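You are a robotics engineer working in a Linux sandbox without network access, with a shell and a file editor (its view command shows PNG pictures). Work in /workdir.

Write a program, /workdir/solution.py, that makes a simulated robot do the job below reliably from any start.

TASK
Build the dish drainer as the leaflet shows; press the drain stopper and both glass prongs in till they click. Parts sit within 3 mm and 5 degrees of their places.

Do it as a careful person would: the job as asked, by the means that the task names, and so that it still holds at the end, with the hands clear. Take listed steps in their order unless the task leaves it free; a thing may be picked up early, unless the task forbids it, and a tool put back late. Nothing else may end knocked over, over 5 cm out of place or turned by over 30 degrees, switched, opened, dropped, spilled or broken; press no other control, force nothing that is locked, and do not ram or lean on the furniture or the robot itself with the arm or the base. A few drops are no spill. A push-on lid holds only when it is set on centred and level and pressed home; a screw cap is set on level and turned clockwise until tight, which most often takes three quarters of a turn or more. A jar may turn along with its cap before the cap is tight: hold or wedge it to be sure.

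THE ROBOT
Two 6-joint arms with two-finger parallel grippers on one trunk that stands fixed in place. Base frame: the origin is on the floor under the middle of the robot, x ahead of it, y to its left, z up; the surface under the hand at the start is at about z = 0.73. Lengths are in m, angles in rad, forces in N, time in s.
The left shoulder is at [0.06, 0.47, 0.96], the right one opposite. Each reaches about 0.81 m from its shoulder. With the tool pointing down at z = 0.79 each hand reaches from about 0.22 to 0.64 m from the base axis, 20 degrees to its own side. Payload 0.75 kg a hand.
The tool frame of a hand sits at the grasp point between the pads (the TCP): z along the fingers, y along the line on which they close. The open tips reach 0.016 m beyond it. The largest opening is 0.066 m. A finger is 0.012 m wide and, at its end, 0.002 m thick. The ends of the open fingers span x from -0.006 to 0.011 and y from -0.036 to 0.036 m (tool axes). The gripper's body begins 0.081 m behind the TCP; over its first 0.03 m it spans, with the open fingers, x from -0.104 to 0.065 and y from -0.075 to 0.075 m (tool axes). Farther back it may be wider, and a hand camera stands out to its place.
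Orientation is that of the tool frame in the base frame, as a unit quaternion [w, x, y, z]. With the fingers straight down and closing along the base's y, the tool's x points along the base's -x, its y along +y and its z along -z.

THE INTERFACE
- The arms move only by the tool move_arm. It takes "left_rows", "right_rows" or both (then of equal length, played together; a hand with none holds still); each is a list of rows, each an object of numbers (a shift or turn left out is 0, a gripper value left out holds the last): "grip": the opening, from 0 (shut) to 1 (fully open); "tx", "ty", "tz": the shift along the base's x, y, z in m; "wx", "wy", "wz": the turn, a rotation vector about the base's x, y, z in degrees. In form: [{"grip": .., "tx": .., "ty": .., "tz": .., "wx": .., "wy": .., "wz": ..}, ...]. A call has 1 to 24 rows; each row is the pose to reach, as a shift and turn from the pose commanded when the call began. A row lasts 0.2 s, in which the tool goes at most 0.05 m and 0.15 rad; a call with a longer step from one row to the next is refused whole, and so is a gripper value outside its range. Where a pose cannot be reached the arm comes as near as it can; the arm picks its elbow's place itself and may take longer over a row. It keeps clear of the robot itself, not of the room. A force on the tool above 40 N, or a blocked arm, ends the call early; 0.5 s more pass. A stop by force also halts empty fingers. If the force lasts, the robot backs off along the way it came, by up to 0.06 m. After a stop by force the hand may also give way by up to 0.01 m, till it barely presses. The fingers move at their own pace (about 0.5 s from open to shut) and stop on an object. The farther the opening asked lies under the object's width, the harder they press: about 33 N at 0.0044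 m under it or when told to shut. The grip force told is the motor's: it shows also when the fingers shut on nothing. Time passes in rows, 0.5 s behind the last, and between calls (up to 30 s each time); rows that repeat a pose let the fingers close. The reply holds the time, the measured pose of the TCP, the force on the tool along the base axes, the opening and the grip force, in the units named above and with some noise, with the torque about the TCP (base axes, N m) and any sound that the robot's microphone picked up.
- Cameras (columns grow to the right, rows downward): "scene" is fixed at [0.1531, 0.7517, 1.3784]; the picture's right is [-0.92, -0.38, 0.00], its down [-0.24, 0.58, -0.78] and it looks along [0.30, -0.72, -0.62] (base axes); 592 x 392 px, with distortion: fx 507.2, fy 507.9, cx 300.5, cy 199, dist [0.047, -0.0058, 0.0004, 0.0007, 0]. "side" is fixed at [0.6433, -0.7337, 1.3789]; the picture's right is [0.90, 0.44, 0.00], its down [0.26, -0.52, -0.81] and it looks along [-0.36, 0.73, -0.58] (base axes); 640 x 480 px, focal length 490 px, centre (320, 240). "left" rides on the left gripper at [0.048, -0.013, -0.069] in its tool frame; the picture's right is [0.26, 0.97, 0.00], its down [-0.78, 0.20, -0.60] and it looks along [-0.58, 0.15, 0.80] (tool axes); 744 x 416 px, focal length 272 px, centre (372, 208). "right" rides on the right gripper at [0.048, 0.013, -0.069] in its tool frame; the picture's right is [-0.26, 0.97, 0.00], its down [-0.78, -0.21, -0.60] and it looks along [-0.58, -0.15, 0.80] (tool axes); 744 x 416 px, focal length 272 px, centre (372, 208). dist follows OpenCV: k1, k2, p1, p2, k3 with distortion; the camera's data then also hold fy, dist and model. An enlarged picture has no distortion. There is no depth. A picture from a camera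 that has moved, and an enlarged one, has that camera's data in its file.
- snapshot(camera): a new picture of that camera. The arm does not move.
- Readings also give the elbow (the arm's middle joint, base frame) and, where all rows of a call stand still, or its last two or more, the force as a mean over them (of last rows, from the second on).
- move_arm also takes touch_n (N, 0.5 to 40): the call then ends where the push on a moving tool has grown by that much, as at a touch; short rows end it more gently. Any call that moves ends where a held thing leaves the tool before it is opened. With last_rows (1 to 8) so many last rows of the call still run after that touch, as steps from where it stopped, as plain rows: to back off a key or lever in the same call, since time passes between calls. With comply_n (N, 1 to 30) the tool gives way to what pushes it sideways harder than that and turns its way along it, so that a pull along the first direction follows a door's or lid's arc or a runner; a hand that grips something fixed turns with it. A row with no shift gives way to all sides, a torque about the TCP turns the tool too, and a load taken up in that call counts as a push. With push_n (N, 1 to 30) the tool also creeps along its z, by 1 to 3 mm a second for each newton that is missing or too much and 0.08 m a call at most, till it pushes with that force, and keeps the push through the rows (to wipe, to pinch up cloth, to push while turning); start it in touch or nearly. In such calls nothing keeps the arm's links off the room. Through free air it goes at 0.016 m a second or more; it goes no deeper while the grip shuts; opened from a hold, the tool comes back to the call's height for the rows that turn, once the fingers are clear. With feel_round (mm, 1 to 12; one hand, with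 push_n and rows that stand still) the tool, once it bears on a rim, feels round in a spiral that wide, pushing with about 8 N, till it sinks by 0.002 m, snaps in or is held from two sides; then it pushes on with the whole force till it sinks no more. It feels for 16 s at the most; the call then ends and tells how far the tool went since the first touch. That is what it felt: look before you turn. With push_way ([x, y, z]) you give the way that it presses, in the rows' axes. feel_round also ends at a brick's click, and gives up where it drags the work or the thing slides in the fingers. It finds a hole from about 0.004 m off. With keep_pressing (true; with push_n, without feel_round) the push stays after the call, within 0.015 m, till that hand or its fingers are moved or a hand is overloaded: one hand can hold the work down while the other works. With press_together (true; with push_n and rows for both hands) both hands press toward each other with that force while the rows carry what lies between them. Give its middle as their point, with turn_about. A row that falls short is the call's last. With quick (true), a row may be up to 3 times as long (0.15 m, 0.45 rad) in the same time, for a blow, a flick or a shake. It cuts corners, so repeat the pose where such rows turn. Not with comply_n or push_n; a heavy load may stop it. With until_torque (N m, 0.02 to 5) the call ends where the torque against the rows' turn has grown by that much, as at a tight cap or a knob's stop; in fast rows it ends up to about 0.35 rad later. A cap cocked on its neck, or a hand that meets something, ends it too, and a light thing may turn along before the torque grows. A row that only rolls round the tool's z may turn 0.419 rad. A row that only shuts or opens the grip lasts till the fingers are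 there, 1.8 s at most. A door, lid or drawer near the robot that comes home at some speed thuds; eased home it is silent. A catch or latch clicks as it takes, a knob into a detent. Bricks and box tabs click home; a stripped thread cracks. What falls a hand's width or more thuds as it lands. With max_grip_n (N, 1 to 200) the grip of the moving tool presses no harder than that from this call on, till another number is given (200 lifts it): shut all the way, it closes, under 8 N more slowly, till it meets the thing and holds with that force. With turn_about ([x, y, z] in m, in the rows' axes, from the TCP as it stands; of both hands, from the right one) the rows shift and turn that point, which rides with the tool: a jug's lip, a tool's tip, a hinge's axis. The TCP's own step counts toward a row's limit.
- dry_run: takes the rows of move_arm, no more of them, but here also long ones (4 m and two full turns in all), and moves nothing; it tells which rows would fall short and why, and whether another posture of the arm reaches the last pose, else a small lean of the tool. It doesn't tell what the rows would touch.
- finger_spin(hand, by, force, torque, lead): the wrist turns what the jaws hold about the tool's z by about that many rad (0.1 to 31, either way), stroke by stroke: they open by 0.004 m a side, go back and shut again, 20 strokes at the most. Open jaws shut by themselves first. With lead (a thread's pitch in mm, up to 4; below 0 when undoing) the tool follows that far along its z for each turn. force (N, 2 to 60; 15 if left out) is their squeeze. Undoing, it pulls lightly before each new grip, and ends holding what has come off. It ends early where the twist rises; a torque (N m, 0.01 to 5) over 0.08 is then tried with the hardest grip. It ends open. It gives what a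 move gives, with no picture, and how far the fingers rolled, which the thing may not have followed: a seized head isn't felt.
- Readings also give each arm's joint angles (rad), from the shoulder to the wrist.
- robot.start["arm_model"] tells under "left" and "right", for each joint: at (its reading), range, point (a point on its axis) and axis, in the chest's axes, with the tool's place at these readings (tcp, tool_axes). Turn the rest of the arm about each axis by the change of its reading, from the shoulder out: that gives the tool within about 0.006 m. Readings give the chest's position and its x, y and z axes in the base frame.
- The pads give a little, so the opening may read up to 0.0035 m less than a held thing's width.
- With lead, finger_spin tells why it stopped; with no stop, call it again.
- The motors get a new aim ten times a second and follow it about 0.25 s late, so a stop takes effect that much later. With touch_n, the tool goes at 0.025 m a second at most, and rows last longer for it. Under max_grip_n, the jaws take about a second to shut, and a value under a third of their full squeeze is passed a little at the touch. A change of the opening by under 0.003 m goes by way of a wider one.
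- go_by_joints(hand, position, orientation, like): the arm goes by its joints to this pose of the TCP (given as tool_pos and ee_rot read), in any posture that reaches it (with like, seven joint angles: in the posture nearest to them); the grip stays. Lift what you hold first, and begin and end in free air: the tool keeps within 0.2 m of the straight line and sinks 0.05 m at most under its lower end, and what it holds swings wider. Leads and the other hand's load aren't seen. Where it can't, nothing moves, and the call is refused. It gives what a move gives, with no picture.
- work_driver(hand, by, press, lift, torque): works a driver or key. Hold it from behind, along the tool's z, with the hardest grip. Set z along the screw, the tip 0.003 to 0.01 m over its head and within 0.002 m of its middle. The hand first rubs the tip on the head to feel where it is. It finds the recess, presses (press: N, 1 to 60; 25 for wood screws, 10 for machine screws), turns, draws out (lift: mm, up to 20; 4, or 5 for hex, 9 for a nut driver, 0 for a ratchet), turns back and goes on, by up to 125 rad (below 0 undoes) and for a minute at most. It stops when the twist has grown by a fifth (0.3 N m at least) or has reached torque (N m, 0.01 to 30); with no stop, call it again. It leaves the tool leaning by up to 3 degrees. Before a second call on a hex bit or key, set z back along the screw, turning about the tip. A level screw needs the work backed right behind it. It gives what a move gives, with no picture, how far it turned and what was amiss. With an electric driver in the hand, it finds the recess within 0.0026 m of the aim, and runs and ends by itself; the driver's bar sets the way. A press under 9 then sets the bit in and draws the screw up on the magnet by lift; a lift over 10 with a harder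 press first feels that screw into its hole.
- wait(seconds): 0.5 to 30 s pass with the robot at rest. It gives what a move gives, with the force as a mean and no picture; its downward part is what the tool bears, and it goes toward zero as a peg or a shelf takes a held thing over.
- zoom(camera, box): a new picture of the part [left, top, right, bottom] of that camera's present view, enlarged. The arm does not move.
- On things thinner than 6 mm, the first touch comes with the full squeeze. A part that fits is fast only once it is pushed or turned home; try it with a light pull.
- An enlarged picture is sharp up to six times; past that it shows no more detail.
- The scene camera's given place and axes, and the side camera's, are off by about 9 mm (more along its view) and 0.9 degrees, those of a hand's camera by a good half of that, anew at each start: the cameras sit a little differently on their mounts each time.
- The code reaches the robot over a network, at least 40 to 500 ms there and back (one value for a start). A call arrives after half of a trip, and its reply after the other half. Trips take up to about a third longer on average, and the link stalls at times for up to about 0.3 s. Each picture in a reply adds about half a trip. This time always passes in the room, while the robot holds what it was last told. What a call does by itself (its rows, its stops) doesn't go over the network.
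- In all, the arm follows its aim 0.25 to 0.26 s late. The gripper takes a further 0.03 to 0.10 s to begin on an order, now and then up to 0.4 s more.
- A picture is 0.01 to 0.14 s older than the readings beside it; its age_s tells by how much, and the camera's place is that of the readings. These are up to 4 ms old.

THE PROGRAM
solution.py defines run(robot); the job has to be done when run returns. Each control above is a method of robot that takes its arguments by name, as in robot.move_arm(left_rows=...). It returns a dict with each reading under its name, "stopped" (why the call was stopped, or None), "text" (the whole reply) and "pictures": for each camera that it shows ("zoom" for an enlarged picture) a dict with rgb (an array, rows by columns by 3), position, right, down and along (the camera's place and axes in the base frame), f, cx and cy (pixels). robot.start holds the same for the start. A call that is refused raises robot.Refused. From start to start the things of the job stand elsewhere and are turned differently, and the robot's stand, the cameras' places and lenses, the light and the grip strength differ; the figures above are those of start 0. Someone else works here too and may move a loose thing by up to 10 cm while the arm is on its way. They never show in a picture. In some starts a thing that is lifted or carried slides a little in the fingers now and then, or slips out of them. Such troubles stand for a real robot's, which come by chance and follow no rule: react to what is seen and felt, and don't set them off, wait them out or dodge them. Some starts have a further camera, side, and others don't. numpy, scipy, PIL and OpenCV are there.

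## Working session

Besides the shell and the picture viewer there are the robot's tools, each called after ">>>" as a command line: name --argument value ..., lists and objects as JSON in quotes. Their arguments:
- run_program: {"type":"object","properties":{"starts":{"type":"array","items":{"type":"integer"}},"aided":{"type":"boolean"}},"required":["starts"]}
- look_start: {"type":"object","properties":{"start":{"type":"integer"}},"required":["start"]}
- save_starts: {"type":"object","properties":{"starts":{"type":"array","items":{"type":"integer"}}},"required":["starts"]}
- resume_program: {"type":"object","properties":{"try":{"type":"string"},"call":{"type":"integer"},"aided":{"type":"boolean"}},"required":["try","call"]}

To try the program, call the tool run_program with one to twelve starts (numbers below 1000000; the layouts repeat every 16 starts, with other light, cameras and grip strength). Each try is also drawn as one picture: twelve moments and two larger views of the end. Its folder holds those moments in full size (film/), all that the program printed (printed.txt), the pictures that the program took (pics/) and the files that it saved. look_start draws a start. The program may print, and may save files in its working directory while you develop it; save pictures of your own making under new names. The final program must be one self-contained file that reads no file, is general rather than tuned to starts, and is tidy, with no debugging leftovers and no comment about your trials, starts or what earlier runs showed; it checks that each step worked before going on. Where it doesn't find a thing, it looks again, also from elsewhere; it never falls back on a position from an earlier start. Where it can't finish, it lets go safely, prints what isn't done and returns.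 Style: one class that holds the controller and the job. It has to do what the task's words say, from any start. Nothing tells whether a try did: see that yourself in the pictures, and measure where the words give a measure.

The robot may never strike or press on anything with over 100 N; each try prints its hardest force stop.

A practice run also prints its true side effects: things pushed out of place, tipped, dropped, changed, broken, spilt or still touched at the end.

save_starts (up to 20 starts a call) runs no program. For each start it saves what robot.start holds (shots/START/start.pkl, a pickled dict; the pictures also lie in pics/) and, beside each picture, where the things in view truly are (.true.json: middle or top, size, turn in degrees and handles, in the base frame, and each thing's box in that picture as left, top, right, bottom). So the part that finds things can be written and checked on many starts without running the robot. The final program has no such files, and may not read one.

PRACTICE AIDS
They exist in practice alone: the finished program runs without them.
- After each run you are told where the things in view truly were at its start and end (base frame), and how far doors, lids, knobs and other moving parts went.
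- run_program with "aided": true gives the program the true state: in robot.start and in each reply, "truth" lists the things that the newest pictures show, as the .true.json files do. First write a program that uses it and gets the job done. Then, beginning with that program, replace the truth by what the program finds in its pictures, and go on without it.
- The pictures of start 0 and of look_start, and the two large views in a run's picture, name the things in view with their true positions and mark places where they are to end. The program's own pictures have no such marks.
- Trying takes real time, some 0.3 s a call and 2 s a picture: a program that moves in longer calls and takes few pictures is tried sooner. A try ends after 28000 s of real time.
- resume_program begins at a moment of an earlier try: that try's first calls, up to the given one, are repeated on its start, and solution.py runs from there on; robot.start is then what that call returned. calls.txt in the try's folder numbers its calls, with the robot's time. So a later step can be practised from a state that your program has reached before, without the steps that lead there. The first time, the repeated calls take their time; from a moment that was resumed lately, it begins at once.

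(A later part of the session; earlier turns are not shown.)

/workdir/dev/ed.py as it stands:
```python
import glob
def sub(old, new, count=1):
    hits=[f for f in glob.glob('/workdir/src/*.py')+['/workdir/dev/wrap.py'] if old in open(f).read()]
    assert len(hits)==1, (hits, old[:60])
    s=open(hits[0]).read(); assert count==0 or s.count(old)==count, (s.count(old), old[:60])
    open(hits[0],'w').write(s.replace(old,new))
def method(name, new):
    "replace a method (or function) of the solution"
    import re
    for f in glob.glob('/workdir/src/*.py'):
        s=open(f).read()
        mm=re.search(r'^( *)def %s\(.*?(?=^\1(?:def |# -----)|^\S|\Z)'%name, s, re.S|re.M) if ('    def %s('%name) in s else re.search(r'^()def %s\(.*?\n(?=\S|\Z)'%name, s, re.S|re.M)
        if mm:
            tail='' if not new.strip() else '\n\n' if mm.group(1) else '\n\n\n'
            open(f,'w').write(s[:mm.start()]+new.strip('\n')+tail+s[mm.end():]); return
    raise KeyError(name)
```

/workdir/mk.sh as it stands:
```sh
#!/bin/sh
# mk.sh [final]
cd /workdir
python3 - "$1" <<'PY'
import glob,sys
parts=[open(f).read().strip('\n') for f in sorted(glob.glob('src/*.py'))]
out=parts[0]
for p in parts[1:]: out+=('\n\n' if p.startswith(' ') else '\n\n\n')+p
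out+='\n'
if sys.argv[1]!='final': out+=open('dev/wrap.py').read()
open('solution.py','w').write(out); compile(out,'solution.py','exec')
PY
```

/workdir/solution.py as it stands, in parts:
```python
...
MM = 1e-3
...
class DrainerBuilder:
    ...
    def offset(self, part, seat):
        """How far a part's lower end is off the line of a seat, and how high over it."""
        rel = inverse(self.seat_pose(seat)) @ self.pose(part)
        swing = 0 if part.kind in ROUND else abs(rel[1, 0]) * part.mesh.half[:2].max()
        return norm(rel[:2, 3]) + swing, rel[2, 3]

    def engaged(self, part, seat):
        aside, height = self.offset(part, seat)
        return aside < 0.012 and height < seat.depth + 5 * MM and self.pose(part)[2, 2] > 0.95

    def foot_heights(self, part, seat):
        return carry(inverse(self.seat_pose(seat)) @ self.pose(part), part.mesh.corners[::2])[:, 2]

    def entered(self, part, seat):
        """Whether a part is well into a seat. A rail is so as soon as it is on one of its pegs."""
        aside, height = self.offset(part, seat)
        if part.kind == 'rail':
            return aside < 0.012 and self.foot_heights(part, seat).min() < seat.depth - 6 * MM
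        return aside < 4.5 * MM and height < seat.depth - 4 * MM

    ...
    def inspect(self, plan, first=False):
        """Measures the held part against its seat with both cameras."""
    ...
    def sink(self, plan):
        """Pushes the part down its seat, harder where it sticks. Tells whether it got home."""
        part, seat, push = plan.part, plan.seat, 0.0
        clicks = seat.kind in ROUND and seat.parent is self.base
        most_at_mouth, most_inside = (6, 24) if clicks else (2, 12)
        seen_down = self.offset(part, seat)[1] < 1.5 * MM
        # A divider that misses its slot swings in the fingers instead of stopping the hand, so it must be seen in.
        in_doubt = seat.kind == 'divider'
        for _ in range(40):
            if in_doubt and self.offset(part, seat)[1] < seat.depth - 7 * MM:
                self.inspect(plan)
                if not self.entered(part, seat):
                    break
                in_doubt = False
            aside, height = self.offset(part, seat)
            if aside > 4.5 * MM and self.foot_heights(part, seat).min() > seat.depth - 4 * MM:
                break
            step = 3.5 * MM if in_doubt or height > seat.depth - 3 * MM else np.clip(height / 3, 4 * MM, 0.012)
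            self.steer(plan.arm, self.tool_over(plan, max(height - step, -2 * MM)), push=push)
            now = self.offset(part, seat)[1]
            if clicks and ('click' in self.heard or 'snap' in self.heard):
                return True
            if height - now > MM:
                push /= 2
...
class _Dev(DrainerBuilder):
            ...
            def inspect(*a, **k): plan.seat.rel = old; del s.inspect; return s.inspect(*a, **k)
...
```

```bash
cd /workdir && awk '$1>=468 && $1<=495' runs/033_start238/log.txt | cut -c1-260
```

```text
469 716s   grip 0.0240 0.0242
473 722s   held  hoh:0.79/155 inhand [-0.0 -0.1 -0.8][0.0 -0.0 -0.3] err [-2.3 0.3 0.6] tilt 0.7/1
473 722s PLACE hoop right [-110 0 8]
476 735s   watch left True cam-target [-286 113 123]
478 735s   confirm base False [0.2 -0.0 -0.1][-0.0 -0.0 -0.0] baf:0.22/222 bah:0.85/136 hof:0.40/148 hoh:0.66/68 hof:0.54/205 hoh:0.62/93 hof:0.24/93 hoh:0.69/38 hof:0.51/208 hoh:0.66/89 raf:0.44/234 rah:0.78/87 raf:0.04/278 stf:0.42/76
478 735s FAILED the base is not where it was
479 738s   watch left True cam-target [-222 147 210]
481 741s   watch left True cam-target [-47 195 255]
483 744s   watch left True cam-target [107 174 257]
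484 744s find base True [0.317 -0.082 0.729] 91 table 
485 744s   held  hoh:0.79/154 inhand [0.3 -0.1 -0.2][0.1 0.0 0.0] err [-1.5 0.4 1.2] tilt 1.1/1
485 744s PLACE hoop right [-110 0 8]
487 749s   watch left True cam-target [87 249 201]
489 749s   confirm base True [0.4 -0.6 -0.0][0.0 -0.0 -0.2] baf:0.85/118 bah:0.86/159 hof:0.54/180 hoh:0.66/98 hof:0.65/170 hoh:0.71/112 hof:0.67/203 hoh:0.70/68 hof:0.74/166 hoh:0.70/108 raf:0.66/211 rah:0.80/110 raf:0.76/140
489 749s   held [-1.7 -2.1 141.1][-0.8 0.5 0.2] hoh:0.81/153 hof:0.76/238 inhand [0.0 -0.0 0.3][0.0 0.0 -0.0] err [-1.3 0.7 1.0] tilt 1.0/1
491 753s     steer [-0.3 -1.5 39.9][-0.2 0.1 0.0] push None F [-2 -3 3]
492 754s     steer [0.2 1.4 38.2][0.1 -0.1 0.1] push None F [-0 -2 4]
493 755s     steer [0.7 1.8 36.9][0.1 -0.2 0.2] push None F [-0 1 5]
494 756s     steer [0.8 0.4 35.9][-0.1 0.1 0.1] push None F [-1 -1 4]
495 757s     steer [1.4 0.1 35.5][-0.1 -0.1 -0.1] push None F [2 1 5]
```

```bash
cd /workdir && awk '$1>=60 && $1<=100' runs/033_start230/log.txt | cut -c1-200; grep -n "STEPS" -A14 src/a_geo.py | head -40
```

```text
63 130s   confirm rail True [1.3 1.9 -0.1][-0.0 -0.0 0.0] rah:0.84/247
65 133s   confirm rail True [-0.3 0.3 0.0][-0.0 -0.0 -0.1] rah:0.83/289
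66 135s     steer [0.3 0.0 0.6][-0.1 -0.2 0.3] push None F [-9 -24 2]
68 139s     steer [-0.3 -0.4 -0.1][-0.2 -0.1 -0.1] push None F [-9 -23 5]
70 142s   grip 0.0000 0.0232
72 145s   held  rah:0.84/331 inhand [-0.1 -0.3 -0.5][0.8 0.2 -0.2] err [-0.2 0.0 0.3] tilt 1.1/0
72 145s PLACE rail right [-46 -55 8]
74 152s   watch left False cam-target [-50 408 345]
76 152s   confirm base True [-1.6 -0.7 -0.0][-0.0 0.0 -0.0] baf:0.83/37 bah:0.82/119
76 152s   held [3.2 5.4 150.1][0.6 -0.3 -0.0] rah:0.83/302 inhand [-0.1 -0.1 0.1][0.1 -0.0 -0.0] err [2.1 0.9 0.1] tilt 0.7/1
78 158s     steer [-1.4 -1.0 33.9][-0.1 0.3 0.1] push None F [-11 -16 3]
79 160s     steer [-0.2 -0.1 29.9][-0.1 0.2 0.1] push None F [-11 -17 3]
80 161s     steer [0.2 0.3 27.9][0.0 0.3 0.1] push None F [-10 -16 3]
82 161s   confirm base True [0.5 0.1 -0.3][0.0 0.0 0.1] bao:0.79/62 bah:0.89/70
82 161s   held [-0.4 -0.3 28.3][-0.1 0.2 -0.0] rah:0.82/326 inhand [0.1 0.1 -0.2][-0.2 0.0 0.1] err [0.5 0.3 0.3] tilt 0.3/1
83 164s     steer [0.9 0.8 24.1][0.1 -0.1 -0.1] push None F [-8 -12 4]
84 166s     steer [1.8 2.1 23.3][0.5 -0.5 -0.2] push None F [4 4 4]
85 167s     steer [0.0 -0.3 19.8][-0.2 -0.0 -0.0] push None F [-6 -9 2]
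87 167s   confirm base True [0.2 0.1 0.0][0.0 0.0 0.0] bao:0.79/62 bah:0.88/67
87 167s   held [-0.3 -0.5 19.8][-0.3 0.0 -0.0] rah:0.82/329 inhand [0.1 0.1 -0.1][-0.1 0.1 0.0] err [0.6 0.2 0.9] tilt 0.3/1
88 170s     steer [-0.4 0.5 16.9][-0.0 0.1 0.0] push None F [-3 -3 5]
89 172s     steer [0.7 0.3 14.3][-0.1 0.0 0.1] push 0.0 F [-7 -9 4]
90 173s     steer [0.4 0.8 12.7][-0.0 -0.1 0.0] push 0.0 F [-1 -3 4]
91 174s     steer [0.6 0.7 10.5][-0.0 -0.1 0.0] push 0.0 F [-4 -5 4]
92 176s     steer [0.5 0.6 7.8][-0.0 -0.1 0.0] push 0.0 F [-2 -3 5]
93 177s     steer [0.5 0.6 5.6][-0.0 -0.1 0.0] push 0.0 F [-2 -2 5]
94 179s     steer [0.8 0.5 3.5][-0.0 -0.1 0.0] push 0.0 F [-1 -2 4]
95 180s     steer [0.7 0.1 0.7][-0.2 -0.1 0.0] push 0.0 F [-2 -4 5]
96 182s     steer [0.9 0.5 0.4][-0.1 -0.2 0.1] push 0.0 F [-1 -2 6]
98 185s   grip 0.0380 0.0382
377:STEPS = ([('stopper', (*DRAIN, 10), 7)] + [('rail', (*p, 8), 14) for p in RAILS]
378-         + [('hoop', (RAILS[0][0] + x, 0, 8), 22) for x in HOOP_HOLES]
379-         + [('cup', (*CUP, 8), 10.5), ('divider', (*CUP, 11), 84)] + [('prong', (*p, 10), 14) for p in SOCKETS])
380-# The round parts, which are also those that click.
381-ROUND = ('stopper', 'prong')
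382-# The paint by which a part that has fallen over is spotted.
383-TELLTALE = {'stopper': 'orange', 'rail': 'wood', 'hoop': 'green', 'divider': 'green', 'prong': 'green'}
384-
385-# Ways to hold each part, the best first: height of the pads, their largest shift along the part,
386-# width between them, opening on approach (all mm), heading and largest tilt (degrees).
387-HOLDS = {'stopper': [(20.5, 0, 14, 36, 0, 15), (22, 0, 14, 36, 0, 40)],
388-         'rail': [(14, 60, 24, 38, 0, 35)],
389-         'hoop': [(98.5, 19, 12, 24, 90, 70)],
390-         'cup': [(78, 24, 56, 66, 90, 45)],
391-         'divider': [(99, 12, 4, 24, 0, 50), (96, 0, 49, 64, 90, 20)],
```

```bash
cd /workdir/dev && python3 - <<'E'
from ed import *
sub("""            if in_doubt and self.offset(part, seat)[1] < seat.depth - 7 * MM:
                self.inspect(plan)
                if not self.entered(part, seat):
                    break
                in_doubt = False
            aside, height = self.offset(part, seat)
""","""            aside, height = self.offset(part, seat)
            if in_doubt and height < seat.depth - (7 * MM if aside < 2.5 * MM else 0.02):
                self.inspect(plan)
                if not self.entered(part, seat):
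                    break
                in_doubt = False
                continue
""")
E
cd ..; ./mk.sh final; python3 dev/chk.py; cp solution.py tmp/sol_034.py; wc -l solution.py; sed -n '/def sink/,/return False/p' solution.py
```

```text
lines 2072 long []
2072 solution.py
    def sink(self, plan):
        """Pushes the part down its seat, harder where it sticks. Tells whether it got home."""
        part, seat, push = plan.part, plan.seat, 0.0
        clicks = seat.kind in ROUND and seat.parent is self.base
        most_at_mouth, most_inside = (6, 24) if clicks else (2, 12)
        seen_down = self.offset(part, seat)[1] < 1.5 * MM
        # A divider that misses its slot swings in the fingers instead of stopping the hand, so it must be seen in.
        in_doubt = seat.kind == 'divider'
        for _ in range(40):
            aside, height = self.offset(part, seat)
            if in_doubt and height < seat.depth - (7 * MM if aside < 2.5 * MM else 0.02):
                self.inspect(plan)
                if not self.entered(part, seat):
                    break
                in_doubt = False
                continue
            if aside > 4.5 * MM and self.foot_heights(part, seat).min() > seat.depth - 4 * MM:
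                break
            step = 3.5 * MM if in_doubt or height > seat.depth - 3 * MM else np.clip(height / 3, 4 * MM, 0.012)
            self.steer(plan.arm, self.tool_over(plan, max(height - step, -2 * MM)), push=push)
            now = self.offset(part, seat)[1]
            if clicks and ('click' in self.heard or 'snap' in self.heard):
                return True
            if height - now > MM:
                push /= 2
                continue
            if now < 2 * MM and (not clicks or seen_down and push >= 12):
                return True
            inside = now < seat.depth - (5 * MM if in_doubt else 2 * MM)
            push += 4 if inside else 2
            if push > (most_inside if inside else most_at_mouth):
                break
        return False
```

```bash
cd /workdir && python3 - <<'E'
import re
for f in ('a_geo','b_vis','c_est'):
    s=open(f'src/{f}.py').read()
    for m in re.finditer(r'"""(.*?)"""|#[^\n]*',s,re.S):
        t=m.group(0)
        if '-----' not in t: print(re.sub(r'\s+',' ',t).strip('"'))
E
grep -n "open(\|import \|print(" solution.py
```

```text
Builds the dish drainer: stopper, two rails, five hoops, cup, divider, two prongs. Every part has a small mesh model. The models' edges are fitted to the pictures of the hand cameras, and one Kalman filter tracks the parts together with the errors of the arms and the camera mounts. One hand carries a part while the other looks on from the side. The base is slid over the table where a seat lies out of reach. 
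# The table's height, and the nearest that its edge can be to the robot's middle.
Points (n, 3) under one pose or under a stack of poses.
Shift and turn, in base axes, that take pose A to pose B.
How unlike T each of a stack of poses is, as a length.
Takes a small motion in T's axes to the same motion about the base origin.
Tool axes, from degrees: fingers down, tilted toward the heading, leant to the side.
# How far each joint trails its command through friction, and how far it yields to a torque of 1 N m.
Tool pose, joint axes and joint places; every roll counts about its link's +z.
A tool pose shifted level toward the shoulder till the wrist is within a span of it.
Elbow-up joint angles for one tool pose or a stack of them.
A cost for tool poses that passes 1 near the ends of the arm's reach and of its joints' ranges.
Balls (x, y, z, radius) in tool axes that cover the fingers, the gripper and its camera.
For each of some holds, balls that cover the open hand, its tips as they shut, and its widest parts' way in.
A cost that rises from 0 at the margin to 4 where there is no room.
# Red, green, blue, and whether the brightness depends too much on the light to be relied on.
Triangles between successive rings. A paint marked '~' gives no edges worth fitting.
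Sweeps a profile of (radius, z) round an axis or a rectangle; a radius of None closes it.
A green block with rounded corners in its x-z outline and rounded edges at its y faces.
Profile of a wall's rounded top.
Points spread along a model's edges, taken from the middle of those that have a certain paint.
# Middles and half sizes of boxes that cover a hoop, and the rim of the base.
# Sections along a finger: z, front edge, back edge, thickness. The fingers toe in by 6 degrees.
# What each holder carries, where, and how deep (mm).
# The leaflet's order: part, its place on the base, depth of its fit (mm).
# The round parts, which are also those that click.
# The paint by which a part that has fallen over is spotted.
# Ways to hold each part, the best first: height of the pads, their largest shift along the part,
# width between them, opening on approach (all mm), heading and largest tilt (degrees).
# The same for taking a part from its side, with the hand's turn from upright (tilt, lean) and how far
# the pads stay short of the part's middle. These serve to pick a part up or pass it on, not to fit it.
# Poses of a part's middle at which it may change hands.
# Rounds of places to look over the table from: x, y to the hand's own side, heading, tilt.
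For each hold of one sort: tool pose in the part's axes, width, opening, cost, and if it serves for fitting.
# A part that is held off its middle swings this far if the grip gives.
A part's holds, the spins that leave it the same, and the leans with which a hold may be taken.
Rows and columns of points in camera axes, held to the picture's border.
One bit for each side of a viewing pyramid that a point lies beyond.
The scene's faces that turn toward the camera near the pixels uv, with their expected colours.
Expected colour and depth at the pixels uv.
Visible edge points of a model at pose M in camera axes, or None where too few show.
# Shadows make slight steps in brightness unreliable, so a change of hue counts in their stead.
Offsets and merits of the strongest edges of the expected colouring across each contour point.
For each contour point, the edge offset near the expected one and the trust in it.
# The paints that show in each layer of colour_layers.
How far each pixel is wooden, green, orange, dark, or on a thin bright line, and if it shows.
How much more of an edge each pixel has than its surroundings, for eight directions across the edge.
A quick score for many poses in camera axes: edges under the outline, and the colour under its painted points.
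At each cell, how well a layer fills the triangles' outline and leaves a band round it empty.
The controller of both arms and the job.
# Standard deviations: joint zeros and sag; what they leave unexplained at a posture; camera mount.
# A seat that costs more than EASY calls for a slide of the base; beyond HOPELESS, a hold is of no use.
# So many steps may pass without another part going in; a seat is granted so many slides and fillings.
Adds unknowns to the filter.
Keeps a share of what the filter knows in a slot and adds new uncertainty, given in the axes about.
The true tool pose at the joint readings q, and how it moves with the filter's unknowns.
Pose of a thing or a tool (as it was in a view), and how it moves with the filter's unknowns.
Gives a thing a new place, forgetting the old one.
Lets a thing ride on another body from now on, staying where it is.
Uncertainty, in its own axes, of a thing that can slide and spin on a level surface.
An enlarged picture that takes in the given points.
All models with their poses in a view's camera axes, and the way up in those axes.
Fits a thing's edges in a view and, if enough of them are there, tells the filter. Returns the share of the edge points that were found, and their number. 
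Of many likely small motions of a model, the one that lays most of its contour on edges.
Fits things in views; returns the share of all their edge points that were found.
# A hoop may tip in its holes at any time.
Finds how a camera sits on its hand from the outline of the open fingers.
# A haze over the picture hides the faint edges within that outline.
The pixels on some things or within a margin of them.
The views' colour layers laid on a level plane.
The cells to search: those near a point, if one is given, but for the ones under the leaflet.
Poses on the table, best first, at which the colours suit a standing thing.
How well a guess at a thing's place suits the views, and what the filter would know with it.
# Until the base is found, the arms' errors leave the guesses much in doubt.
A view's edge layers and the layer of a paint, saying nothing where known things of that paint are.
Improves the best of many poses by random steps; returns a few unlike ones with their scores.
Trials of a part that may lie any way up, beginning with random poses on spots of its colour.
# A rail looks the same upside down.
Trials of a part in its holder and in the free seats near a point.
Searches views for a thing, near a point or all over the table. One that was handled may have fallen over.
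Marks the space behind the base, where the leaflet leans, as one to keep out of.
The views that show most of a thing, two of each hand at the most.
8:from contextlib import suppress
9:from itertools import product
10:from types import SimpleNamespace as Record
12:import cv2
13:import numpy as np
14:from scipy.optimize import linear_sum_assignment
15:from scipy.spatial.distance import cdist
16:from scipy.spatial.transform import Rotation
2042:            print('All parts are in, but a hoop still leans.')
2052:                print('Setback:', trouble)
2066:            print('Not fitted:', ', '.join(seat.kind for seat in self.waiting()))
2068:            print('All parts went in, but the finished drainer could not be checked.')
```

>>> run_program --starts '[300,301,302,303,304,305,306,307,308,309,310,311]'

```text
start 300: the program ran to its end; ended at 1006 s after 597 calls; force stops 16, the hardest at 45 N; side effects: none; picture: runs/034_start300/film.png
truly, at the start (base frame, m): drainer base middle [0.474, -0.095, 0.742], turned -92.0 degrees; drainer rail middle [0.303, 0.167, 0.741], turned -103.0 degrees; drainer rail middle [0.325, -0.089, 0.741], turned -86.0 degrees; plate hoop middle [0.496, 0.3, 0.789], turned -112.0 degrees; plate hoop middle [0.481, 0.264, 0.789], turned -112.0 degrees; plate hoop middle [0.466, 0.229, 0.789], turned -112.0 degrees; plate hoop middle [0.452, 0.194, 0.789], turned -112.0 degrees; plate hoop middle [0.437, 0.159, 0.789], turned -112.0 degrees; cutlery cup middle [0.431, -0.313, 0.775], turned -94.0 degrees; cup divider middle [0.447, -0.404, 0.792], turned -55.0 degrees; glass prong middle [0.564, -0.309, 0.793], turned 90.0 degrees; glass prong middle [0.564, -0.361, 0.793], turned 90.0 degrees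; drain stopper middle [0.371, -0.373, 0.743], turned 84.0 degrees; divider rack middle [0.447, -0.404, 0.75], turned -55.0 degrees; prong holder middle [0.564, -0.335, 0.74], turned -90.0 degrees; hoop holder middle [0.466, 0.229, 0.752], turned -112.0 degrees
truly, at the end (base frame, m): drainer base middle [0.376, -0.069, 0.742], turned -93.0 degrees; drainer rail middle [0.324, -0.019, 0.753], turned 87.0 degrees; drainer rail middle [0.434, -0.026, 0.752], turned -93.0 degrees; plate hoop middle [0.377, -0.051, 0.789], turned -93.0 degrees; plate hoop middle [0.369, 0.039, 0.804], turned -34.0 degrees; plate hoop middle [0.38, 0.013, 0.789], turned -93.0 degrees; plate hoop middle [0.382, 0.045, 0.79], turned -93.0 degrees; plate hoop middle [0.379, -0.019, 0.789], turned -93.0 degrees; cutlery cup middle [0.431, -0.313, 0.775], turned -94.0 degrees; cup divider middle [0.447, -0.404, 0.792], turned -55.0 degrees; glass prong middle [0.564, -0.309, 0.793], turned 90.0 degrees; glass prong middle [0.564, -0.361, 0.793], turned 90.0 degrees; drain stopper middle [0.296, -0.174, 0.754], turned 75.0 degrees; divider rack middle [0.447, -0.404, 0.75], turned -55.0 degrees; hoop holder middle [0.465, 0.231, 0.752], turned -112.0 degrees; prong holder middle [0.564, -0.335, 0.74], turned -90.0 degrees
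commanded pose is now the measured one
Setback: stopped in row 5 (left hand): the force on the tool passed its limit at 40 N (the readings are from after the stop) (hand on the other arm); the commanded pose is now the measured one
Setback: stopped in row 5 (left hand): the force on the tool passed its limit at 40 N (the readings are from after the stop) (hand on the other arm); the commanded pose is now the measured one
Setback: stopped in row 5 (left hand): the force on the tool passed its limit at 40 N (the readings are from after the stop) (hand on the other arm); the commanded pose is now the measured one
Setback: stopped in row 5 (left hand): the force on the tool passed its limit at 40 N (the readings are from after the stop) (hand on the other arm); the commanded pose is now the measured one
Setback: stopped in row 4 (right hand): the force on the tool passed its limit at 40 N (the readings are from after the stop); the commanded pose is now the measured one
Setback: stopped in row 4 (right hand): the force on the tool passed its limit at 40 N (the readings are from after the stop); the commanded pose is now the measured one
Setback: the hoop is not where it was
Setback: stopped in row 3 (right hand): the force on the tool passed its limit at 40 N (the readings are from after the stop); the commanded pose is now the measured one
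Setback: stopped in row 5 (right hand): the force on the tool passed its limit at 40 N (the readings are from after the stop); the commanded pose is now the measured one
Setback: stopped in row 4 (right hand): the force on the tool passed its limit at 40 N (the readings are from after the stop); the commanded pose is now the measured one
Setback: the hoop is not where it was
Setback: stopped in row 4 (right hand): the force on the tool passed its limit at 40 N (the readings are from after the stop); the commanded pose is now the measured one
Setback: stopped in row 5 (right hand): the force on the tool passed its limit at 45 N (the readings are from after the stop); the commanded pose is now the measured one
Setback: the hoop is not where it was
Setback: stopped in row 5 (right hand): the force on the tool passed its limit at 40 N (the readings are from after the stop); the commanded pose is now the measured one
Setback: stopped in row 4 (right hand): the force on the tool passed its limit at 40 N (the readings are from after the stop); the commanded pose is now the measured one
Not fitted: hoop, cup, divider, prong, prong

start 301: the program ran to its end; ended at 3237 s after 2130 calls; force stops 2, the hardest at 40 N; side effects: dd hoop0 on the floor; dd hoop0 was dropped, not set down; dd hoop4 was dropped, not set down; dd rail0 was dropped, not set down; picture: runs/034_start301/film.png
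truly, at the start (base frame, m): drainer base middle [0.543, -0.07, 0.742], turned -90.0 degrees; drainer rail middle [0.369, -0.004, 0.741], turned -115.0 degrees; drainer rail middle [0.366, -0.306, 0.741], turned 91.0 degrees; plate hoop middle [0.567, 0.336, 0.789], turned -98.0 degrees; plate hoop middle [0.561, 0.299, 0.789], turned -98.0 degrees; plate hoop middle [0.556, 0.261, 0.789], turned -98.0 degrees; plate hoop middle [0.551, 0.223, 0.789], turned -98.0 degrees; plate hoop middle [0.546, 0.186, 0.789], turned -98.0 degrees; cutlery cup middle [0.595, -0.423, 0.775], turned -75.0 degrees; cup divider middle [0.481, -0.313, 0.792], turned -63.0 degrees; glass prong middle [0.597, -0.284, 0.793], turned 88.0 degrees; glass prong middle [0.595, -0.336, 0.793], turned 88.0 degrees; drain stopper middle [0.423, -0.495, 0.743], turned -177.0 degrees; divider rack middle [0.481, -0.313, 0.75], turned -63.0 degrees; prong holder middle [0.596, -0.31, 0.74], turned -92.0 degrees; hoop holder middle [0.556, 0.261, 0.752], turned -98.0 degrees
truly, at the end (base frame, m): drainer base middle [0.453, -0.164, 0.742], turned -84.0 degrees; drainer rail middle [0.502, -0.111, 0.749], turned -84.0 degrees; drainer rail middle [0.393, -0.124, 0.749], turned -84.0 degrees; plate hoop middle [0.304, -0.097, 0.005], turned -167.0 degrees; plate hoop middle [0.455, -0.182, 0.789], turned 97.0 degrees; plate hoop middle [0.451, -0.149, 0.789], turned -83.0 degrees; plate hoop middle [0.444, -0.086, 0.789], turned -84.0 degrees; plate hoop middle [0.44, -0.054, 0.789], turned 96.0 degrees; cutlery cup middle [0.508, -0.271, 0.783], turned -84.0 degrees; cup divider middle [0.507, -0.271, 0.794], turned -84.0 degrees; glass prong middle [0.428, -0.251, 0.797], turned 96.0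 degrees; glass prong middle [0.433, -0.301, 0.797], turned 96.0 degrees; drain stopper middle [0.391, -0.28, 0.754], turned -133.0 degrees; divider rack middle [0.484, -0.358, 0.75], turned -84.0 degrees; hoop holder middle [0.556, 0.262, 0.752], turned -97.0 degrees; prong holder middle [0.6, -0.311, 0.74], turned -93.0 degrees
Setback: the rail slipped out of the fingers
Setback: the rail slipped out of the fingers
Setback: the rail is not where it was
Setback: the hoop slipped out of the fingers
Setback: the hoop is out of its seat
Setback: the hoop is not where it was
Setback: stopped in row 2 (left hand): the held thing left the tool; the commanded pose is now the measured one
Setback: stopped in row 5 (left hand): the force on the tool passed its limit at 40 N (the readings are from after the stop); the commanded pose is now the measured one
Setback: the fingers missed the hoop
Setback: the hoop is not where it was
Setback: the base is not where it was
Setback: the hoop is not where it was
Setback: the hoop is out of its seat
Setback: the hoop is not where it was
Setback: the base is not where it was
Setback: right hand out of reach, approached as far as the arm can
Setback: the hoop is out of its seat
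Setback: stopped in row 5 (right hand): the force on the tool passed its limit at 40 N (the readings are from after the stop); the commanded pose is now the measured one
Setback: the hoop is not where it was
Setback: the hoop is out of its seat
Setback: the hoop is out of its seat
Setback: the hoop is out of its seat
Setback: the hoop is out of its seat
Setback: the hoop is not where it was
Setback: the hoop is not in sight
Setback: the hoop is not in sight
Setback: the hoop is not in sight
Setback: the hoop is not where it was
Setback: the hoop is not in sight
Not fitted: hoop

start 302: the program ran to its end; ended at 1181 s after 637 calls; force stops 0; side effects: none; picture: runs/034_start302/film.png
truly, at the start (base frame, m): drainer base middle [0.427, -0.129, 0.742], turned 90.0 degrees; drainer rail middle [0.248, 0.086, 0.741], turned -82.0 degrees; drainer rail middle [0.269, -0.189, 0.741], turned -97.0 degrees; plate hoop middle [0.418, 0.282, 0.789], turned -60.0 degrees; plate hoop middle [0.437, 0.249, 0.789], turned -60.0 degrees; plate hoop middle [0.455, 0.216, 0.789], turned -60.0 degrees; plate hoop middle [0.474, 0.183, 0.789], turned -60.0 degrees; plate hoop middle [0.493, 0.15, 0.789], turned -60.0 degrees; cutlery cup middle [0.542, -0.487, 0.775], turned 139.0 degrees; cup divider middle [0.261, -0.358, 0.792], turned -121.0 degrees; glass prong middle [0.527, -0.337, 0.793], turned 90.0 degrees; glass prong middle [0.527, -0.389, 0.793], turned 90.0 degrees; drain stopper middle [0.404, -0.453, 0.743], turned 169.0 degrees; divider rack middle [0.261, -0.358, 0.75], turned -121.0 degrees; prong holder middle [0.527, -0.363, 0.74], turned -90.0 degrees; hoop holder middle [0.455, 0.216, 0.752], turned -60.0 degrees
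truly, at the end (base frame, m): drainer base middle [0.327, -0.083, 0.742], turned 93.0 degrees; drainer rail middle [0.384, -0.127, 0.749], turned -87.0 degrees; drainer rail middle [0.275, -0.134, 0.749], turned -87.0 degrees; plate hoop middle [0.327, -0.098, 0.789], turned 93.0 degrees; plate hoop middle [0.329, -0.13, 0.789], turned 93.0 degrees; plate hoop middle [0.332, -0.162, 0.789], turned -87.0 degrees; plate hoop middle [0.333, -0.195, 0.789], turned 94.0 degrees; plate hoop middle [0.325, -0.066, 0.789], turned -87.0 degrees; cutlery cup middle [0.276, 0.026, 0.783], turned 93.0 degrees; cup divider middle [0.277, 0.026, 0.794], turned -87.0 degrees; glass prong middle [0.354, 0.052, 0.797], turned 122.0 degrees; glass prong middle [0.356, 0.002, 0.797], turned 153.0 degrees; drain stopper middle [0.395, 0.029, 0.754], turned -41.0 degrees; divider rack middle [0.259, -0.357, 0.75], turned -121.0 degrees; short mould wall middle [0.402, 0.635, 0.767], turned -90.0 degrees; prong holder middle [0.527, -0.362, 0.74], turned -90.0 degrees

start 303: the program ran to its end; ended at 928 s after 593 calls; force stops 0; side effects: none; picture: runs/034_start303/film.png
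truly, at the start (base frame, m): drainer base middle [0.452, 0.084, 0.742], turned -92.0 degrees; drainer rail middle [0.224, 0.268, 0.741], turned 86.0 degrees; drainer rail middle [0.213, -0.151, 0.741], turned 89.0 degrees; plate hoop middle [0.335, 0.473, 0.789], turned -77.0 degrees; plate hoop middle [0.343, 0.436, 0.789], turned -77.0 degrees; plate hoop middle [0.352, 0.398, 0.789], turned -77.0 degrees; plate hoop middle [0.36, 0.361, 0.789], turned -77.0 degrees; plate hoop middle [0.368, 0.324, 0.789], turned -77.0 degrees; cutlery cup middle [0.3, -0.148, 0.775], turned -62.0 degrees; cup divider middle [0.436, -0.257, 0.792], turned -57.0 degrees; glass prong middle [0.542, -0.173, 0.793], turned 86.0 degrees; glass prong middle [0.538, -0.225, 0.793], turned 86.0 degrees; drain stopper middle [0.409, -0.18, 0.743], turned 121.0 degrees; hoop holder middle [0.352, 0.398, 0.752], turned -77.0 degrees; leaflet middle [0.686, 0.063, 0.863], turned -90.0 degrees; divider rack middle [0.436, -0.257, 0.75], turned -57.0 degrees
truly, at the end (base frame, m): drainer base middle [0.367, 0.107, 0.742], turned -83.0 degrees; drainer rail middle [0.307, 0.147, 0.749], turned 97.0 degrees; drainer rail middle [0.416, 0.161, 0.749], turned 97.0 degrees; plate hoop middle [0.353, 0.218, 0.789], turned -83.0 degrees; plate hoop middle [0.358, 0.186, 0.789], turned -83.0 degrees; plate hoop middle [0.361, 0.154, 0.789], turned -83.0 degrees; plate hoop middle [0.365, 0.122, 0.789], turned -83.0 degrees; plate hoop middle [0.368, 0.09, 0.789], turned -82.0 degrees; cutlery cup middle [0.424, 0.001, 0.783], turned 97.0 degrees; cup divider middle [0.424, 0.001, 0.794], turned -83.0 degrees; glass prong middle [0.344, 0.02, 0.797], turned 126.0 degrees; glass prong middle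 [0.35, -0.03, 0.797], turned 126.0 degrees; drain stopper middle [0.307, -0.01, 0.754], turned 134.0 degrees; hoop holder middle [0.353, 0.399, 0.752], turned -77.0 degrees; divider rack middle [0.437, -0.256, 0.75], turned -57.0 degrees; prong holder middle [0.538, -0.2, 0.74], turned -94.0 degrees

start 304: the program ran to its end; ended at 707 s after 610 calls; force stops 0; side effects: none; picture: runs/034_start304/film.png
truly, at the start (base frame, m): drainer base middle [0.494, -0.008, 0.742], turned -89.0 degrees; drainer rail middle [0.273, 0.077, 0.741], turned -92.0 degrees; drainer rail middle [0.328, -0.156, 0.741], turned -76.0 degrees; plate hoop middle [0.434, 0.403, 0.789], turned -82.0 degrees; plate hoop middle [0.439, 0.365, 0.789], turned -82.0 degrees; plate hoop middle [0.444, 0.327, 0.789], turned -82.0 degrees; plate hoop middle [0.449, 0.29, 0.789], turned -82.0 degrees; plate hoop middle [0.454, 0.252, 0.789], turned -82.0 degrees; cutlery cup middle [0.439, -0.251, 0.775], turned -87.0 degrees; cup divider middle [0.412, -0.374, 0.792], turned -81.0 degrees; glass prong middle [0.618, -0.279, 0.793], turned 99.0 degrees; glass prong middle [0.626, -0.331, 0.793], turned 99.0 degrees; drain stopper middle [0.308, -0.292, 0.743], turned -37.0 degrees; hoop holder middle [0.444, 0.327, 0.752], turned -82.0 degrees; divider rack middle [0.412, -0.374, 0.75], turned -81.0 degrees; leaflet middle [0.727, -0.001, 0.863], turned -91.0 degrees
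truly, at the end (base frame, m): drainer base middle [0.393, 0.04, 0.742], turned -89.0 degrees; drainer rail middle [0.337, 0.086, 0.749], turned -89.0 degrees; drainer rail middle [0.447, 0.088, 0.749], turned -89.0 degrees; plate hoop middle [0.391, 0.151, 0.789], turned -89.0 degrees; plate hoop middle [0.392, 0.119, 0.789], turned -89.0 degrees; plate hoop middle [0.393, 0.087, 0.789], turned -89.0 degrees; plate hoop middle [0.392, 0.055, 0.789], turned -89.0 degrees; plate hoop middle [0.392, 0.023, 0.789], turned -89.0 degrees; cutlery cup middle [0.438, -0.071, 0.783], turned -89.0 degrees; cup divider middle [0.438, -0.071, 0.794], turned -89.0 degrees; glass prong middle [0.361, -0.094, 0.797], turned 151.0 degrees; glass prong middle [0.36, -0.044, 0.797], turned 159.0 degrees; drain stopper middle [0.321, -0.07, 0.754], turned -70.0 degrees; divider rack middle [0.411, -0.374, 0.75], turned -80.0 degrees; hoop holder middle [0.444, 0.329, 0.752], turned -82.0 degrees; prong holder middle [0.62, -0.306, 0.74], turned -80.0 degrees

start 305: the program ran to its end; ended at 762 s after 593 calls; force stops 0; side effects: none; picture: runs/034_start305/film.png
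truly, at the start (base frame, m): drainer base middle [0.544, 0.037, 0.742], turned -87.0 degrees; drainer rail middle [0.353, 0.18, 0.741], turned -98.0 degrees; drainer rail middle [0.368, -0.046, 0.741], turned -107.0 degrees; plate hoop middle [0.604, 0.45, 0.789], turned -84.0 degrees; plate hoop middle [0.608, 0.412, 0.789], turned -84.0 degrees; plate hoop middle [0.612, 0.374, 0.789], turned -84.0 degrees; plate hoop middle [0.615, 0.337, 0.789], turned -84.0 degrees; plate hoop middle [0.619, 0.299, 0.789], turned -84.0 degrees; cutlery cup middle [0.502, -0.194, 0.775], turned 3.0 degrees; cup divider middle [0.418, -0.216, 0.792], turned -75.0 degrees; glass prong middle [0.619, -0.219, 0.793], turned 89.0 degrees; glass prong middle [0.618, -0.271, 0.793], turned 89.0 degrees; drain stopper middle [0.357, -0.304, 0.743], turned -127.0 degrees; divider rack middle [0.418, -0.216, 0.75], turned -75.0 degrees; prong holder middle [0.619, -0.245, 0.74], turned -91.0 degrees; hoop holder middle [0.612, 0.374, 0.752], turned -84.0 degrees
truly, at the end (base frame, m): drainer base middle [0.45, 0.061, 0.742], turned -86.0 degrees; drainer rail middle [0.392, 0.104, 0.749], turned -86.0 degrees; drainer rail middle [0.502, 0.112, 0.749], turned -86.0 degrees; plate hoop middle [0.442, 0.172, 0.789], turned -86.0 degrees; plate hoop middle [0.445, 0.14, 0.789], turned -86.0 degrees; plate hoop middle [0.447, 0.108, 0.789], turned -86.0 degrees; plate hoop middle [0.449, 0.076, 0.789], turned -86.0 degrees; plate hoop middle [0.451, 0.044, 0.789], turned -85.0 degrees; cutlery cup middle [0.501, -0.048, 0.783], turned -86.0 degrees; cup divider middle [0.5, -0.049, 0.794], turned 94.0 degrees; glass prong middle [0.425, -0.075, 0.797], turned 93.0 degrees; glass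 prong middle [0.422, -0.025, 0.797], turned 123.0 degrees; drain stopper middle [0.383, -0.053, 0.754], turned -10.0 degrees; divider rack middle [0.416, -0.217, 0.75], turned -75.0 degrees; hoop holder middle [0.613, 0.373, 0.752], turned -84.0 degrees; prong holder middle [0.617, -0.244, 0.74], turned -93.0 degrees

start 306: the program ran to its end; ended at 722 s after 588 calls; force stops 0; side effects: none; picture: runs/034_start306/film.png
truly, at the start (base frame, m): drainer base middle [0.539, -0.027, 0.742], turned -91.0 degrees; drainer rail middle [0.377, 0.106, 0.741], turned -102.0 degrees; drainer rail middle [0.399, -0.14, 0.741], turned -88.0 degrees; plate hoop middle [0.502, 0.349, 0.789], turned -63.0 degrees; plate hoop middle [0.519, 0.315, 0.789], turned -63.0 degrees; plate hoop middle [0.537, 0.281, 0.789], turned -63.0 degrees; plate hoop middle [0.554, 0.248, 0.789], turned -63.0 degrees; plate hoop middle [0.571, 0.214, 0.789], turned -63.0 degrees; cutlery cup middle [0.405, -0.325, 0.775], turned 10.0 degrees; cup divider middle [0.506, -0.375, 0.792], turned -97.0 degrees; glass prong middle [0.579, -0.29, 0.793], turned 112.0 degrees; glass prong middle [0.598, -0.339, 0.793], turned 112.0 degrees; drain stopper middle [0.448, -0.231, 0.743], turned -65.0 degrees; press knob middle [0.398, 0.715, 0.738], turned 90.0 degrees; short mould wall middle [0.502, 0.735, 0.767], turned -90.0 degrees; short mould wall middle [0.543, 0.735, 0.767], turned -90.0 degrees
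truly, at the end (base frame, m): drainer base middle [0.436, -0.031, 0.742], turned -89.0 degrees; drainer rail middle [0.379, 0.014, 0.749], turned -89.0 degrees; drainer rail middle [0.489, 0.018, 0.749], turned 91.0 degrees; plate hoop middle [0.436, -0.016, 0.789], turned -88.0 degrees; plate hoop middle [0.433, 0.08, 0.789], turned -89.0 degrees; plate hoop middle [0.436, -0.049, 0.789], turned -88.0 degrees; plate hoop middle [0.433, 0.048, 0.789], turned -88.0 degrees; plate hoop middle [0.434, 0.016, 0.789], turned -88.0 degrees; cutlery cup middle [0.482, -0.142, 0.783], turned -89.0 degrees; cup divider middle [0.481, -0.142, 0.794], turned -89.0 degrees; glass prong middle [0.405, -0.166, 0.797], turned 121.0 degrees; glass prong middle [0.404, -0.116, 0.797], turned 130.0 degrees; drain stopper middle [0.364, -0.142, 0.754], turned -59.0 degrees; divider rack middle [0.502, -0.375, 0.75], turned -97.0 degrees; hoop holder middle [0.537, 0.282, 0.752], turned -63.0 degrees; prong holder middle [0.584, -0.316, 0.74], turned -69.0 degrees

start 307: the program ran to its end; ended at 1499 s after 1094 calls; force stops 0; side effects: dd stand tipped; picture: runs/034_start307/film.png
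truly, at the start (base frame, m): drainer base middle [0.546, 0.113, 0.742], turned -90.0 degrees; drainer rail middle [0.342, 0.202, 0.741], turned -79.0 degrees; drainer rail middle [0.384, -0.064, 0.741], turned -91.0 degrees; plate hoop middle [0.504, 0.502, 0.789], turned -80.0 degrees; plate hoop middle [0.511, 0.465, 0.789], turned -80.0 degrees; plate hoop middle [0.517, 0.427, 0.789], turned -80.0 degrees; plate hoop middle [0.524, 0.39, 0.789], turned -80.0 degrees; plate hoop middle [0.531, 0.352, 0.789], turned -80.0 degrees; cutlery cup middle [0.476, -0.144, 0.775], turned -93.0 degrees; cup divider middle [0.606, -0.297, 0.792], turned -65.0 degrees; glass prong middle [0.582, -0.097, 0.793], turned 86.0 degrees; glass prong middle [0.579, -0.149, 0.793], turned 86.0 degrees; drain stopper middle [0.356, 0.068, 0.743], turned -63.0 degrees; rice roll middle [0.551, -0.815, 0.753], turned -90.0 degrees; omelette slice middle [0.469, -0.88, 0.75], turned -90.0 degrees; hoop holder middle [0.517, 0.427, 0.752], turned -80.0 degrees
truly, at the end (base frame, m): drainer base middle [0.45, 0.103, 0.742], turned -90.0 degrees; drainer rail middle [0.396, 0.151, 0.749], turned -90.0 degrees; drainer rail middle [0.506, 0.15, 0.749], turned -91.0 degrees; plate hoop middle [0.451, 0.214, 0.789], turned -90.0 degrees; plate hoop middle [0.45, 0.182, 0.789], turned -90.0 degrees; plate hoop middle [0.45, 0.15, 0.789], turned -90.0 degrees; plate hoop middle [0.451, 0.118, 0.789], turned -90.0 degrees; plate hoop middle [0.451, 0.089, 0.789], turned -90.0 degrees; cutlery cup middle [0.493, -0.009, 0.783], turned -90.0 degrees; cup divider middle [0.492, -0.009, 0.794], turned -90.0 degrees; glass prong middle [0.645, -0.101, 0.763], turned 76.0 degrees; glass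 prong middle [0.64, -0.142, 0.747], turned 87.0 degrees; drain stopper middle [0.375, -0.005, 0.754], turned -61.0 degrees; hoop holder middle [0.513, 0.428, 0.752], turned -80.0 degrees; divider rack middle [0.607, -0.296, 0.75], turned -65.0 degrees
Setback: the divider slipped out of the fingers
Setback: the prong holder is not where it was
Setback: the prong holder is not in sight
Setback: the prong holder is not in sight
Setback: the prong holder is not in sight
Setback: the prong holder is not in sight
Setback: the prong holder is not in sight
Setback: the prong holder is not in sight
Setback: the prong holder is not in sight
Setback: the prong holder is not in sight
Setback: the prong holder is not in sight
Setback: the prong holder is not in sight
Setback: the prong holder is not in sight
Setback: the prong holder is not in sight
Setback: the prong holder is not in sight
Setback: the prong holder is not in sight
Setback: the prong holder is not in sight
Setback: the prong holder is not in sight
Setback: the prong holder is not in sight
Setback: the prong holder is not in sight
Setback: the prong holder is not in sight
Setback: the prong holder is not in sight
Setback: the prong holder is not in sight
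Setback: the prong holder is not in sight
Setback: the prong holder is not in sight
Not fitted: prong, prong

start 308: the program ran to its end; ended at 906 s after 580 calls; force stops 0; side effects: none; picture: runs/034_start308/film.png
truly, at the start (base frame, m): drainer base middle [0.536, 0.055, 0.742], turned -85.0 degrees; drainer rail middle [0.37, 0.335, 0.741], turned -70.0 degrees; drainer rail middle [0.359, -0.008, 0.741], turned -80.0 degrees; plate hoop middle [0.568, 0.433, 0.789], turned -86.0 degrees; plate hoop middle [0.57, 0.395, 0.789], turned -86.0 degrees; plate hoop middle [0.572, 0.357, 0.789], turned -86.0 degrees; plate hoop middle [0.575, 0.319, 0.789], turned -86.0 degrees; plate hoop middle [0.577, 0.281, 0.789], turned -86.0 degrees; cutlery cup middle [0.482, -0.206, 0.775], turned -108.0 degrees; cup divider middle [0.369, -0.18, 0.792], turned -80.0 degrees; glass prong middle [0.599, -0.208, 0.793], turned 87.0 degrees; glass prong middle [0.596, -0.26, 0.793], turned 87.0 degrees; drain stopper middle [0.705, -0.34, 0.743], turned -32.0 degrees; divider rack middle [0.369, -0.18, 0.75], turned -80.0 degrees; press knob middle [0.398, 0.765, 0.738], turned 90.0 degrees; short mould wall middle [0.502, 0.785, 0.767], turned -90.0 degrees
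truly, at the end (base frame, m): drainer base middle [0.443, 0.059, 0.742], turned -83.0 degrees; drainer rail middle [0.492, 0.113, 0.749], turned 97.0 degrees; drainer rail middle [0.382, 0.099, 0.749], turned -83.0 degrees; plate hoop middle [0.43, 0.17, 0.789], turned -83.0 degrees; plate hoop middle [0.433, 0.138, 0.789], turned -83.0 degrees; plate hoop middle [0.437, 0.106, 0.789], turned -83.0 degrees; plate hoop middle [0.44, 0.074, 0.789], turned -83.0 degrees; plate hoop middle [0.445, 0.041, 0.789], turned -83.0 degrees; cutlery cup middle [0.5, -0.047, 0.783], turned -83.0 degrees; cup divider middle [0.499, -0.047, 0.794], turned 97.0 degrees; glass prong middle [0.419, -0.028, 0.797], turned 96.0 degrees; glass prong middle [0.425, -0.078, 0.797], turned 97.0 degrees; drain stopper middle [0.382, -0.058, 0.754], turned -27.0 degrees; hoop holder middle [0.57, 0.357, 0.752], turned -87.0 degrees; divider rack middle [0.366, -0.18, 0.75], turned -80.0 degrees; prong holder middle [0.597, -0.235, 0.74], turned -95.0 degrees

start 309: the program ran to its end; ended at 725 s after 552 calls; force stops 0; side effects: none; picture: runs/034_start309/film.png
truly, at the start (base frame, m): drainer base middle [0.458, -0.071, 0.742], turned -88.0 degrees; drainer rail middle [0.271, 0.098, 0.741], turned 116.0 degrees; drainer rail middle [0.27, -0.167, 0.741], turned -109.0 degrees; plate hoop middle [0.495, 0.345, 0.789], turned -71.0 degrees; plate hoop middle [0.507, 0.309, 0.789], turned -71.0 degrees; plate hoop middle [0.52, 0.273, 0.789], turned -71.0 degrees; plate hoop middle [0.532, 0.237, 0.789], turned -71.0 degrees; plate hoop middle [0.545, 0.201, 0.789], turned -71.0 degrees; cutlery cup middle [0.294, -0.419, 0.775], turned -78.0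 degrees; cup divider middle [0.284, -0.318, 0.792], turned -96.0 degrees; glass prong middle [0.549, -0.338, 0.793], turned 61.0 degrees; glass prong middle [0.524, -0.383, 0.793], turned 61.0 degrees; drain stopper middle [0.412, -0.439, 0.743], turned -85.0 degrees; divider rack middle [0.284, -0.318, 0.75], turned -96.0 degrees; prong holder middle [0.537, -0.361, 0.74], turned -119.0 degrees; leaflet middle [0.687, -0.07, 0.863], turned -90.0 degrees
truly, at the end (base frame, m): drainer base middle [0.379, 0.007, 0.742], turned -95.0 degrees; drainer rail middle [0.438, 0.049, 0.749], turned 85.0 degrees; drainer rail middle [0.328, 0.059, 0.749], turned -95.0 degrees; plate hoop middle [0.389, 0.118, 0.789], turned -95.0 degrees; plate hoop middle [0.386, 0.086, 0.789], turned -95.0 degrees; plate hoop middle [0.383, 0.054, 0.789], turned -95.0 degrees; plate hoop middle [0.381, 0.022, 0.789], turned -95.0 degrees; plate hoop middle [0.377, -0.01, 0.789], turned -94.0 degrees; cutlery cup middle [0.412, -0.109, 0.783], turned -96.0 degrees; cup divider middle [0.412, -0.109, 0.794], turned -96.0 degrees; glass prong middle [0.333, -0.123, 0.797], turned 114.0 degrees; glass prong middle [0.337, -0.073, 0.797], turned 115.0 degrees; drain stopper middle [0.295, -0.094, 0.754], turned -54.0 degrees; divider rack middle [0.284, -0.318, 0.75], turned -96.0 degrees; prong holder middle [0.533, -0.361, 0.74], turned -118.0 degrees; hoop holder middle [0.519, 0.278, 0.752], turned -71.0 degrees

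start 310: the program ran to its end; ended at 697 s after 565 calls; force stops 0; side effects: none; picture: runs/034_start310/film.png
truly, at the start (base frame, m): drainer base middle [0.42, -0.047, 0.742], turned -89.0 degrees; drainer rail middle [0.269, 0.088, 0.741], turned 89.0 degrees; drainer rail middle [0.263, -0.155, 0.741], turned -84.0 degrees; plate hoop middle [0.481, 0.342, 0.789], turned -107.0 degrees; plate hoop middle [0.47, 0.306, 0.789], turned -107.0 degrees; plate hoop middle [0.459, 0.269, 0.789], turned -107.0 degrees; plate hoop middle [0.449, 0.233, 0.789], turned -107.0 degrees; plate hoop middle [0.438, 0.196, 0.789], turned -107.0 degrees; cutlery cup middle [0.307, -0.379, 0.775], turned 8.0 degrees; cup divider middle [0.435, -0.37, 0.792], turned -85.0 degrees; glass prong middle [0.522, -0.333, 0.793], turned 87.0 degrees; glass prong middle [0.519, -0.385, 0.793], turned 87.0 degrees; drain stopper middle [0.235, -0.287, 0.743], turned -136.0 degrees; divider rack middle [0.435, -0.37, 0.75], turned -85.0 degrees; hoop holder middle [0.459, 0.269, 0.752], turned -107.0 degrees; prong holder middle [0.52, -0.359, 0.74], turned -93.0 degrees
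truly, at the end (base frame, m): drainer base middle [0.34, -0.006, 0.742], turned -90.0 degrees; drainer rail middle [0.395, 0.041, 0.749], turned 90.0 degrees; drainer rail middle [0.285, 0.041, 0.749], turned -90.0 degrees; plate hoop middle [0.341, 0.105, 0.789], turned -90.0 degrees; plate hoop middle [0.339, 0.073, 0.789], turned -90.0 degrees; plate hoop middle [0.34, 0.041, 0.789], turned -90.0 degrees; plate hoop middle [0.339, 0.009, 0.789], turned -90.0 degrees; plate hoop middle [0.34, -0.023, 0.789], turned -89.0 degrees; cutlery cup middle [0.384, -0.118, 0.783], turned -90.0 degrees; cup divider middle [0.383, -0.119, 0.794], turned -90.0 degrees; glass prong middle [0.306, -0.09, 0.797], turned 120.0 degrees; glass prong middle [0.306, -0.14, 0.797], turned 161.0 degrees; drain stopper middle [0.266, -0.115, 0.754], turned -131.0 degrees; divider rack middle [0.434, -0.37, 0.75], turned -85.0 degrees; prong holder middle [0.519, -0.359, 0.74], turned -93.0 degrees; hoop holder middle [0.458, 0.27, 0.752], turned -106.0 degrees
Setback: the stopper is not where it was
Setback: the stopper is not where it was

start 311: the program ran to its end; ended at 924 s after 690 calls; force stops 0; side effects: none; picture: runs/034_start311/film.png
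truly, at the start (base frame, m): drainer base middle [0.471, -0.08, 0.742], turned -93.0 degrees; drainer rail middle [0.364, 0.214, 0.741], turned 108.0 degrees; drainer rail middle [0.287, 0.059, 0.741], turned -89.0 degrees; plate hoop middle [0.538, 0.351, 0.789], turned -98.0 degrees; plate hoop middle [0.533, 0.313, 0.789], turned -98.0 degrees; plate hoop middle [0.527, 0.276, 0.789], turned -98.0 degrees; plate hoop middle [0.522, 0.238, 0.789], turned -98.0 degrees; plate hoop middle [0.516, 0.2, 0.789], turned -98.0 degrees; cutlery cup middle [0.299, -0.235, 0.775], turned -175.0 degrees; cup divider middle [0.48, -0.449, 0.792], turned -65.0 degrees; glass prong middle [0.566, -0.293, 0.793], turned 95.0 degrees; glass prong middle [0.571, -0.345, 0.793], turned 95.0 degrees; drain stopper middle [0.321, -0.124, 0.743], turned -153.0 degrees; prong holder middle [0.568, -0.319, 0.74], turned -85.0 degrees; divider rack middle [0.48, -0.449, 0.75], turned -65.0 degrees; leaflet middle [0.727, -0.116, 0.863], turned -91.0 degrees
truly, at the end (base frame, m): drainer base middle [0.379, -0.011, 0.742], turned -93.0 degrees; drainer rail middle [0.326, 0.039, 0.749], turned -93.0 degrees; drainer rail middle [0.436, 0.033, 0.749], turned -93.0 degrees; plate hoop middle [0.385, 0.1, 0.789], turned -93.0 degrees; plate hoop middle [0.383, 0.068, 0.789], turned -93.0 degrees; plate hoop middle [0.38, 0.036, 0.789], turned -92.0 degrees; plate hoop middle [0.379, 0.004, 0.789], turned -93.0 degrees; plate hoop middle [0.378, -0.028, 0.789], turned -93.0 degrees; cutlery cup middle [0.415, -0.126, 0.783], turned 87.0 degrees; cup divider middle [0.416, -0.127, 0.794], turned 87.0 degrees; glass prong middle [0.337, -0.143, 0.797], turned 127.0 degrees; glass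 prong middle [0.34, -0.093, 0.797], turned 147.0 degrees; drain stopper middle [0.298, -0.116, 0.754], turned 180.0 degrees; divider rack middle [0.483, -0.448, 0.75], turned -65.0 degrees; hoop holder middle [0.523, 0.278, 0.752], turned -97.0 degrees; prong holder middle [0.569, -0.318, 0.74], turned -85.0 degrees
Setback: the rail is not where it was
```

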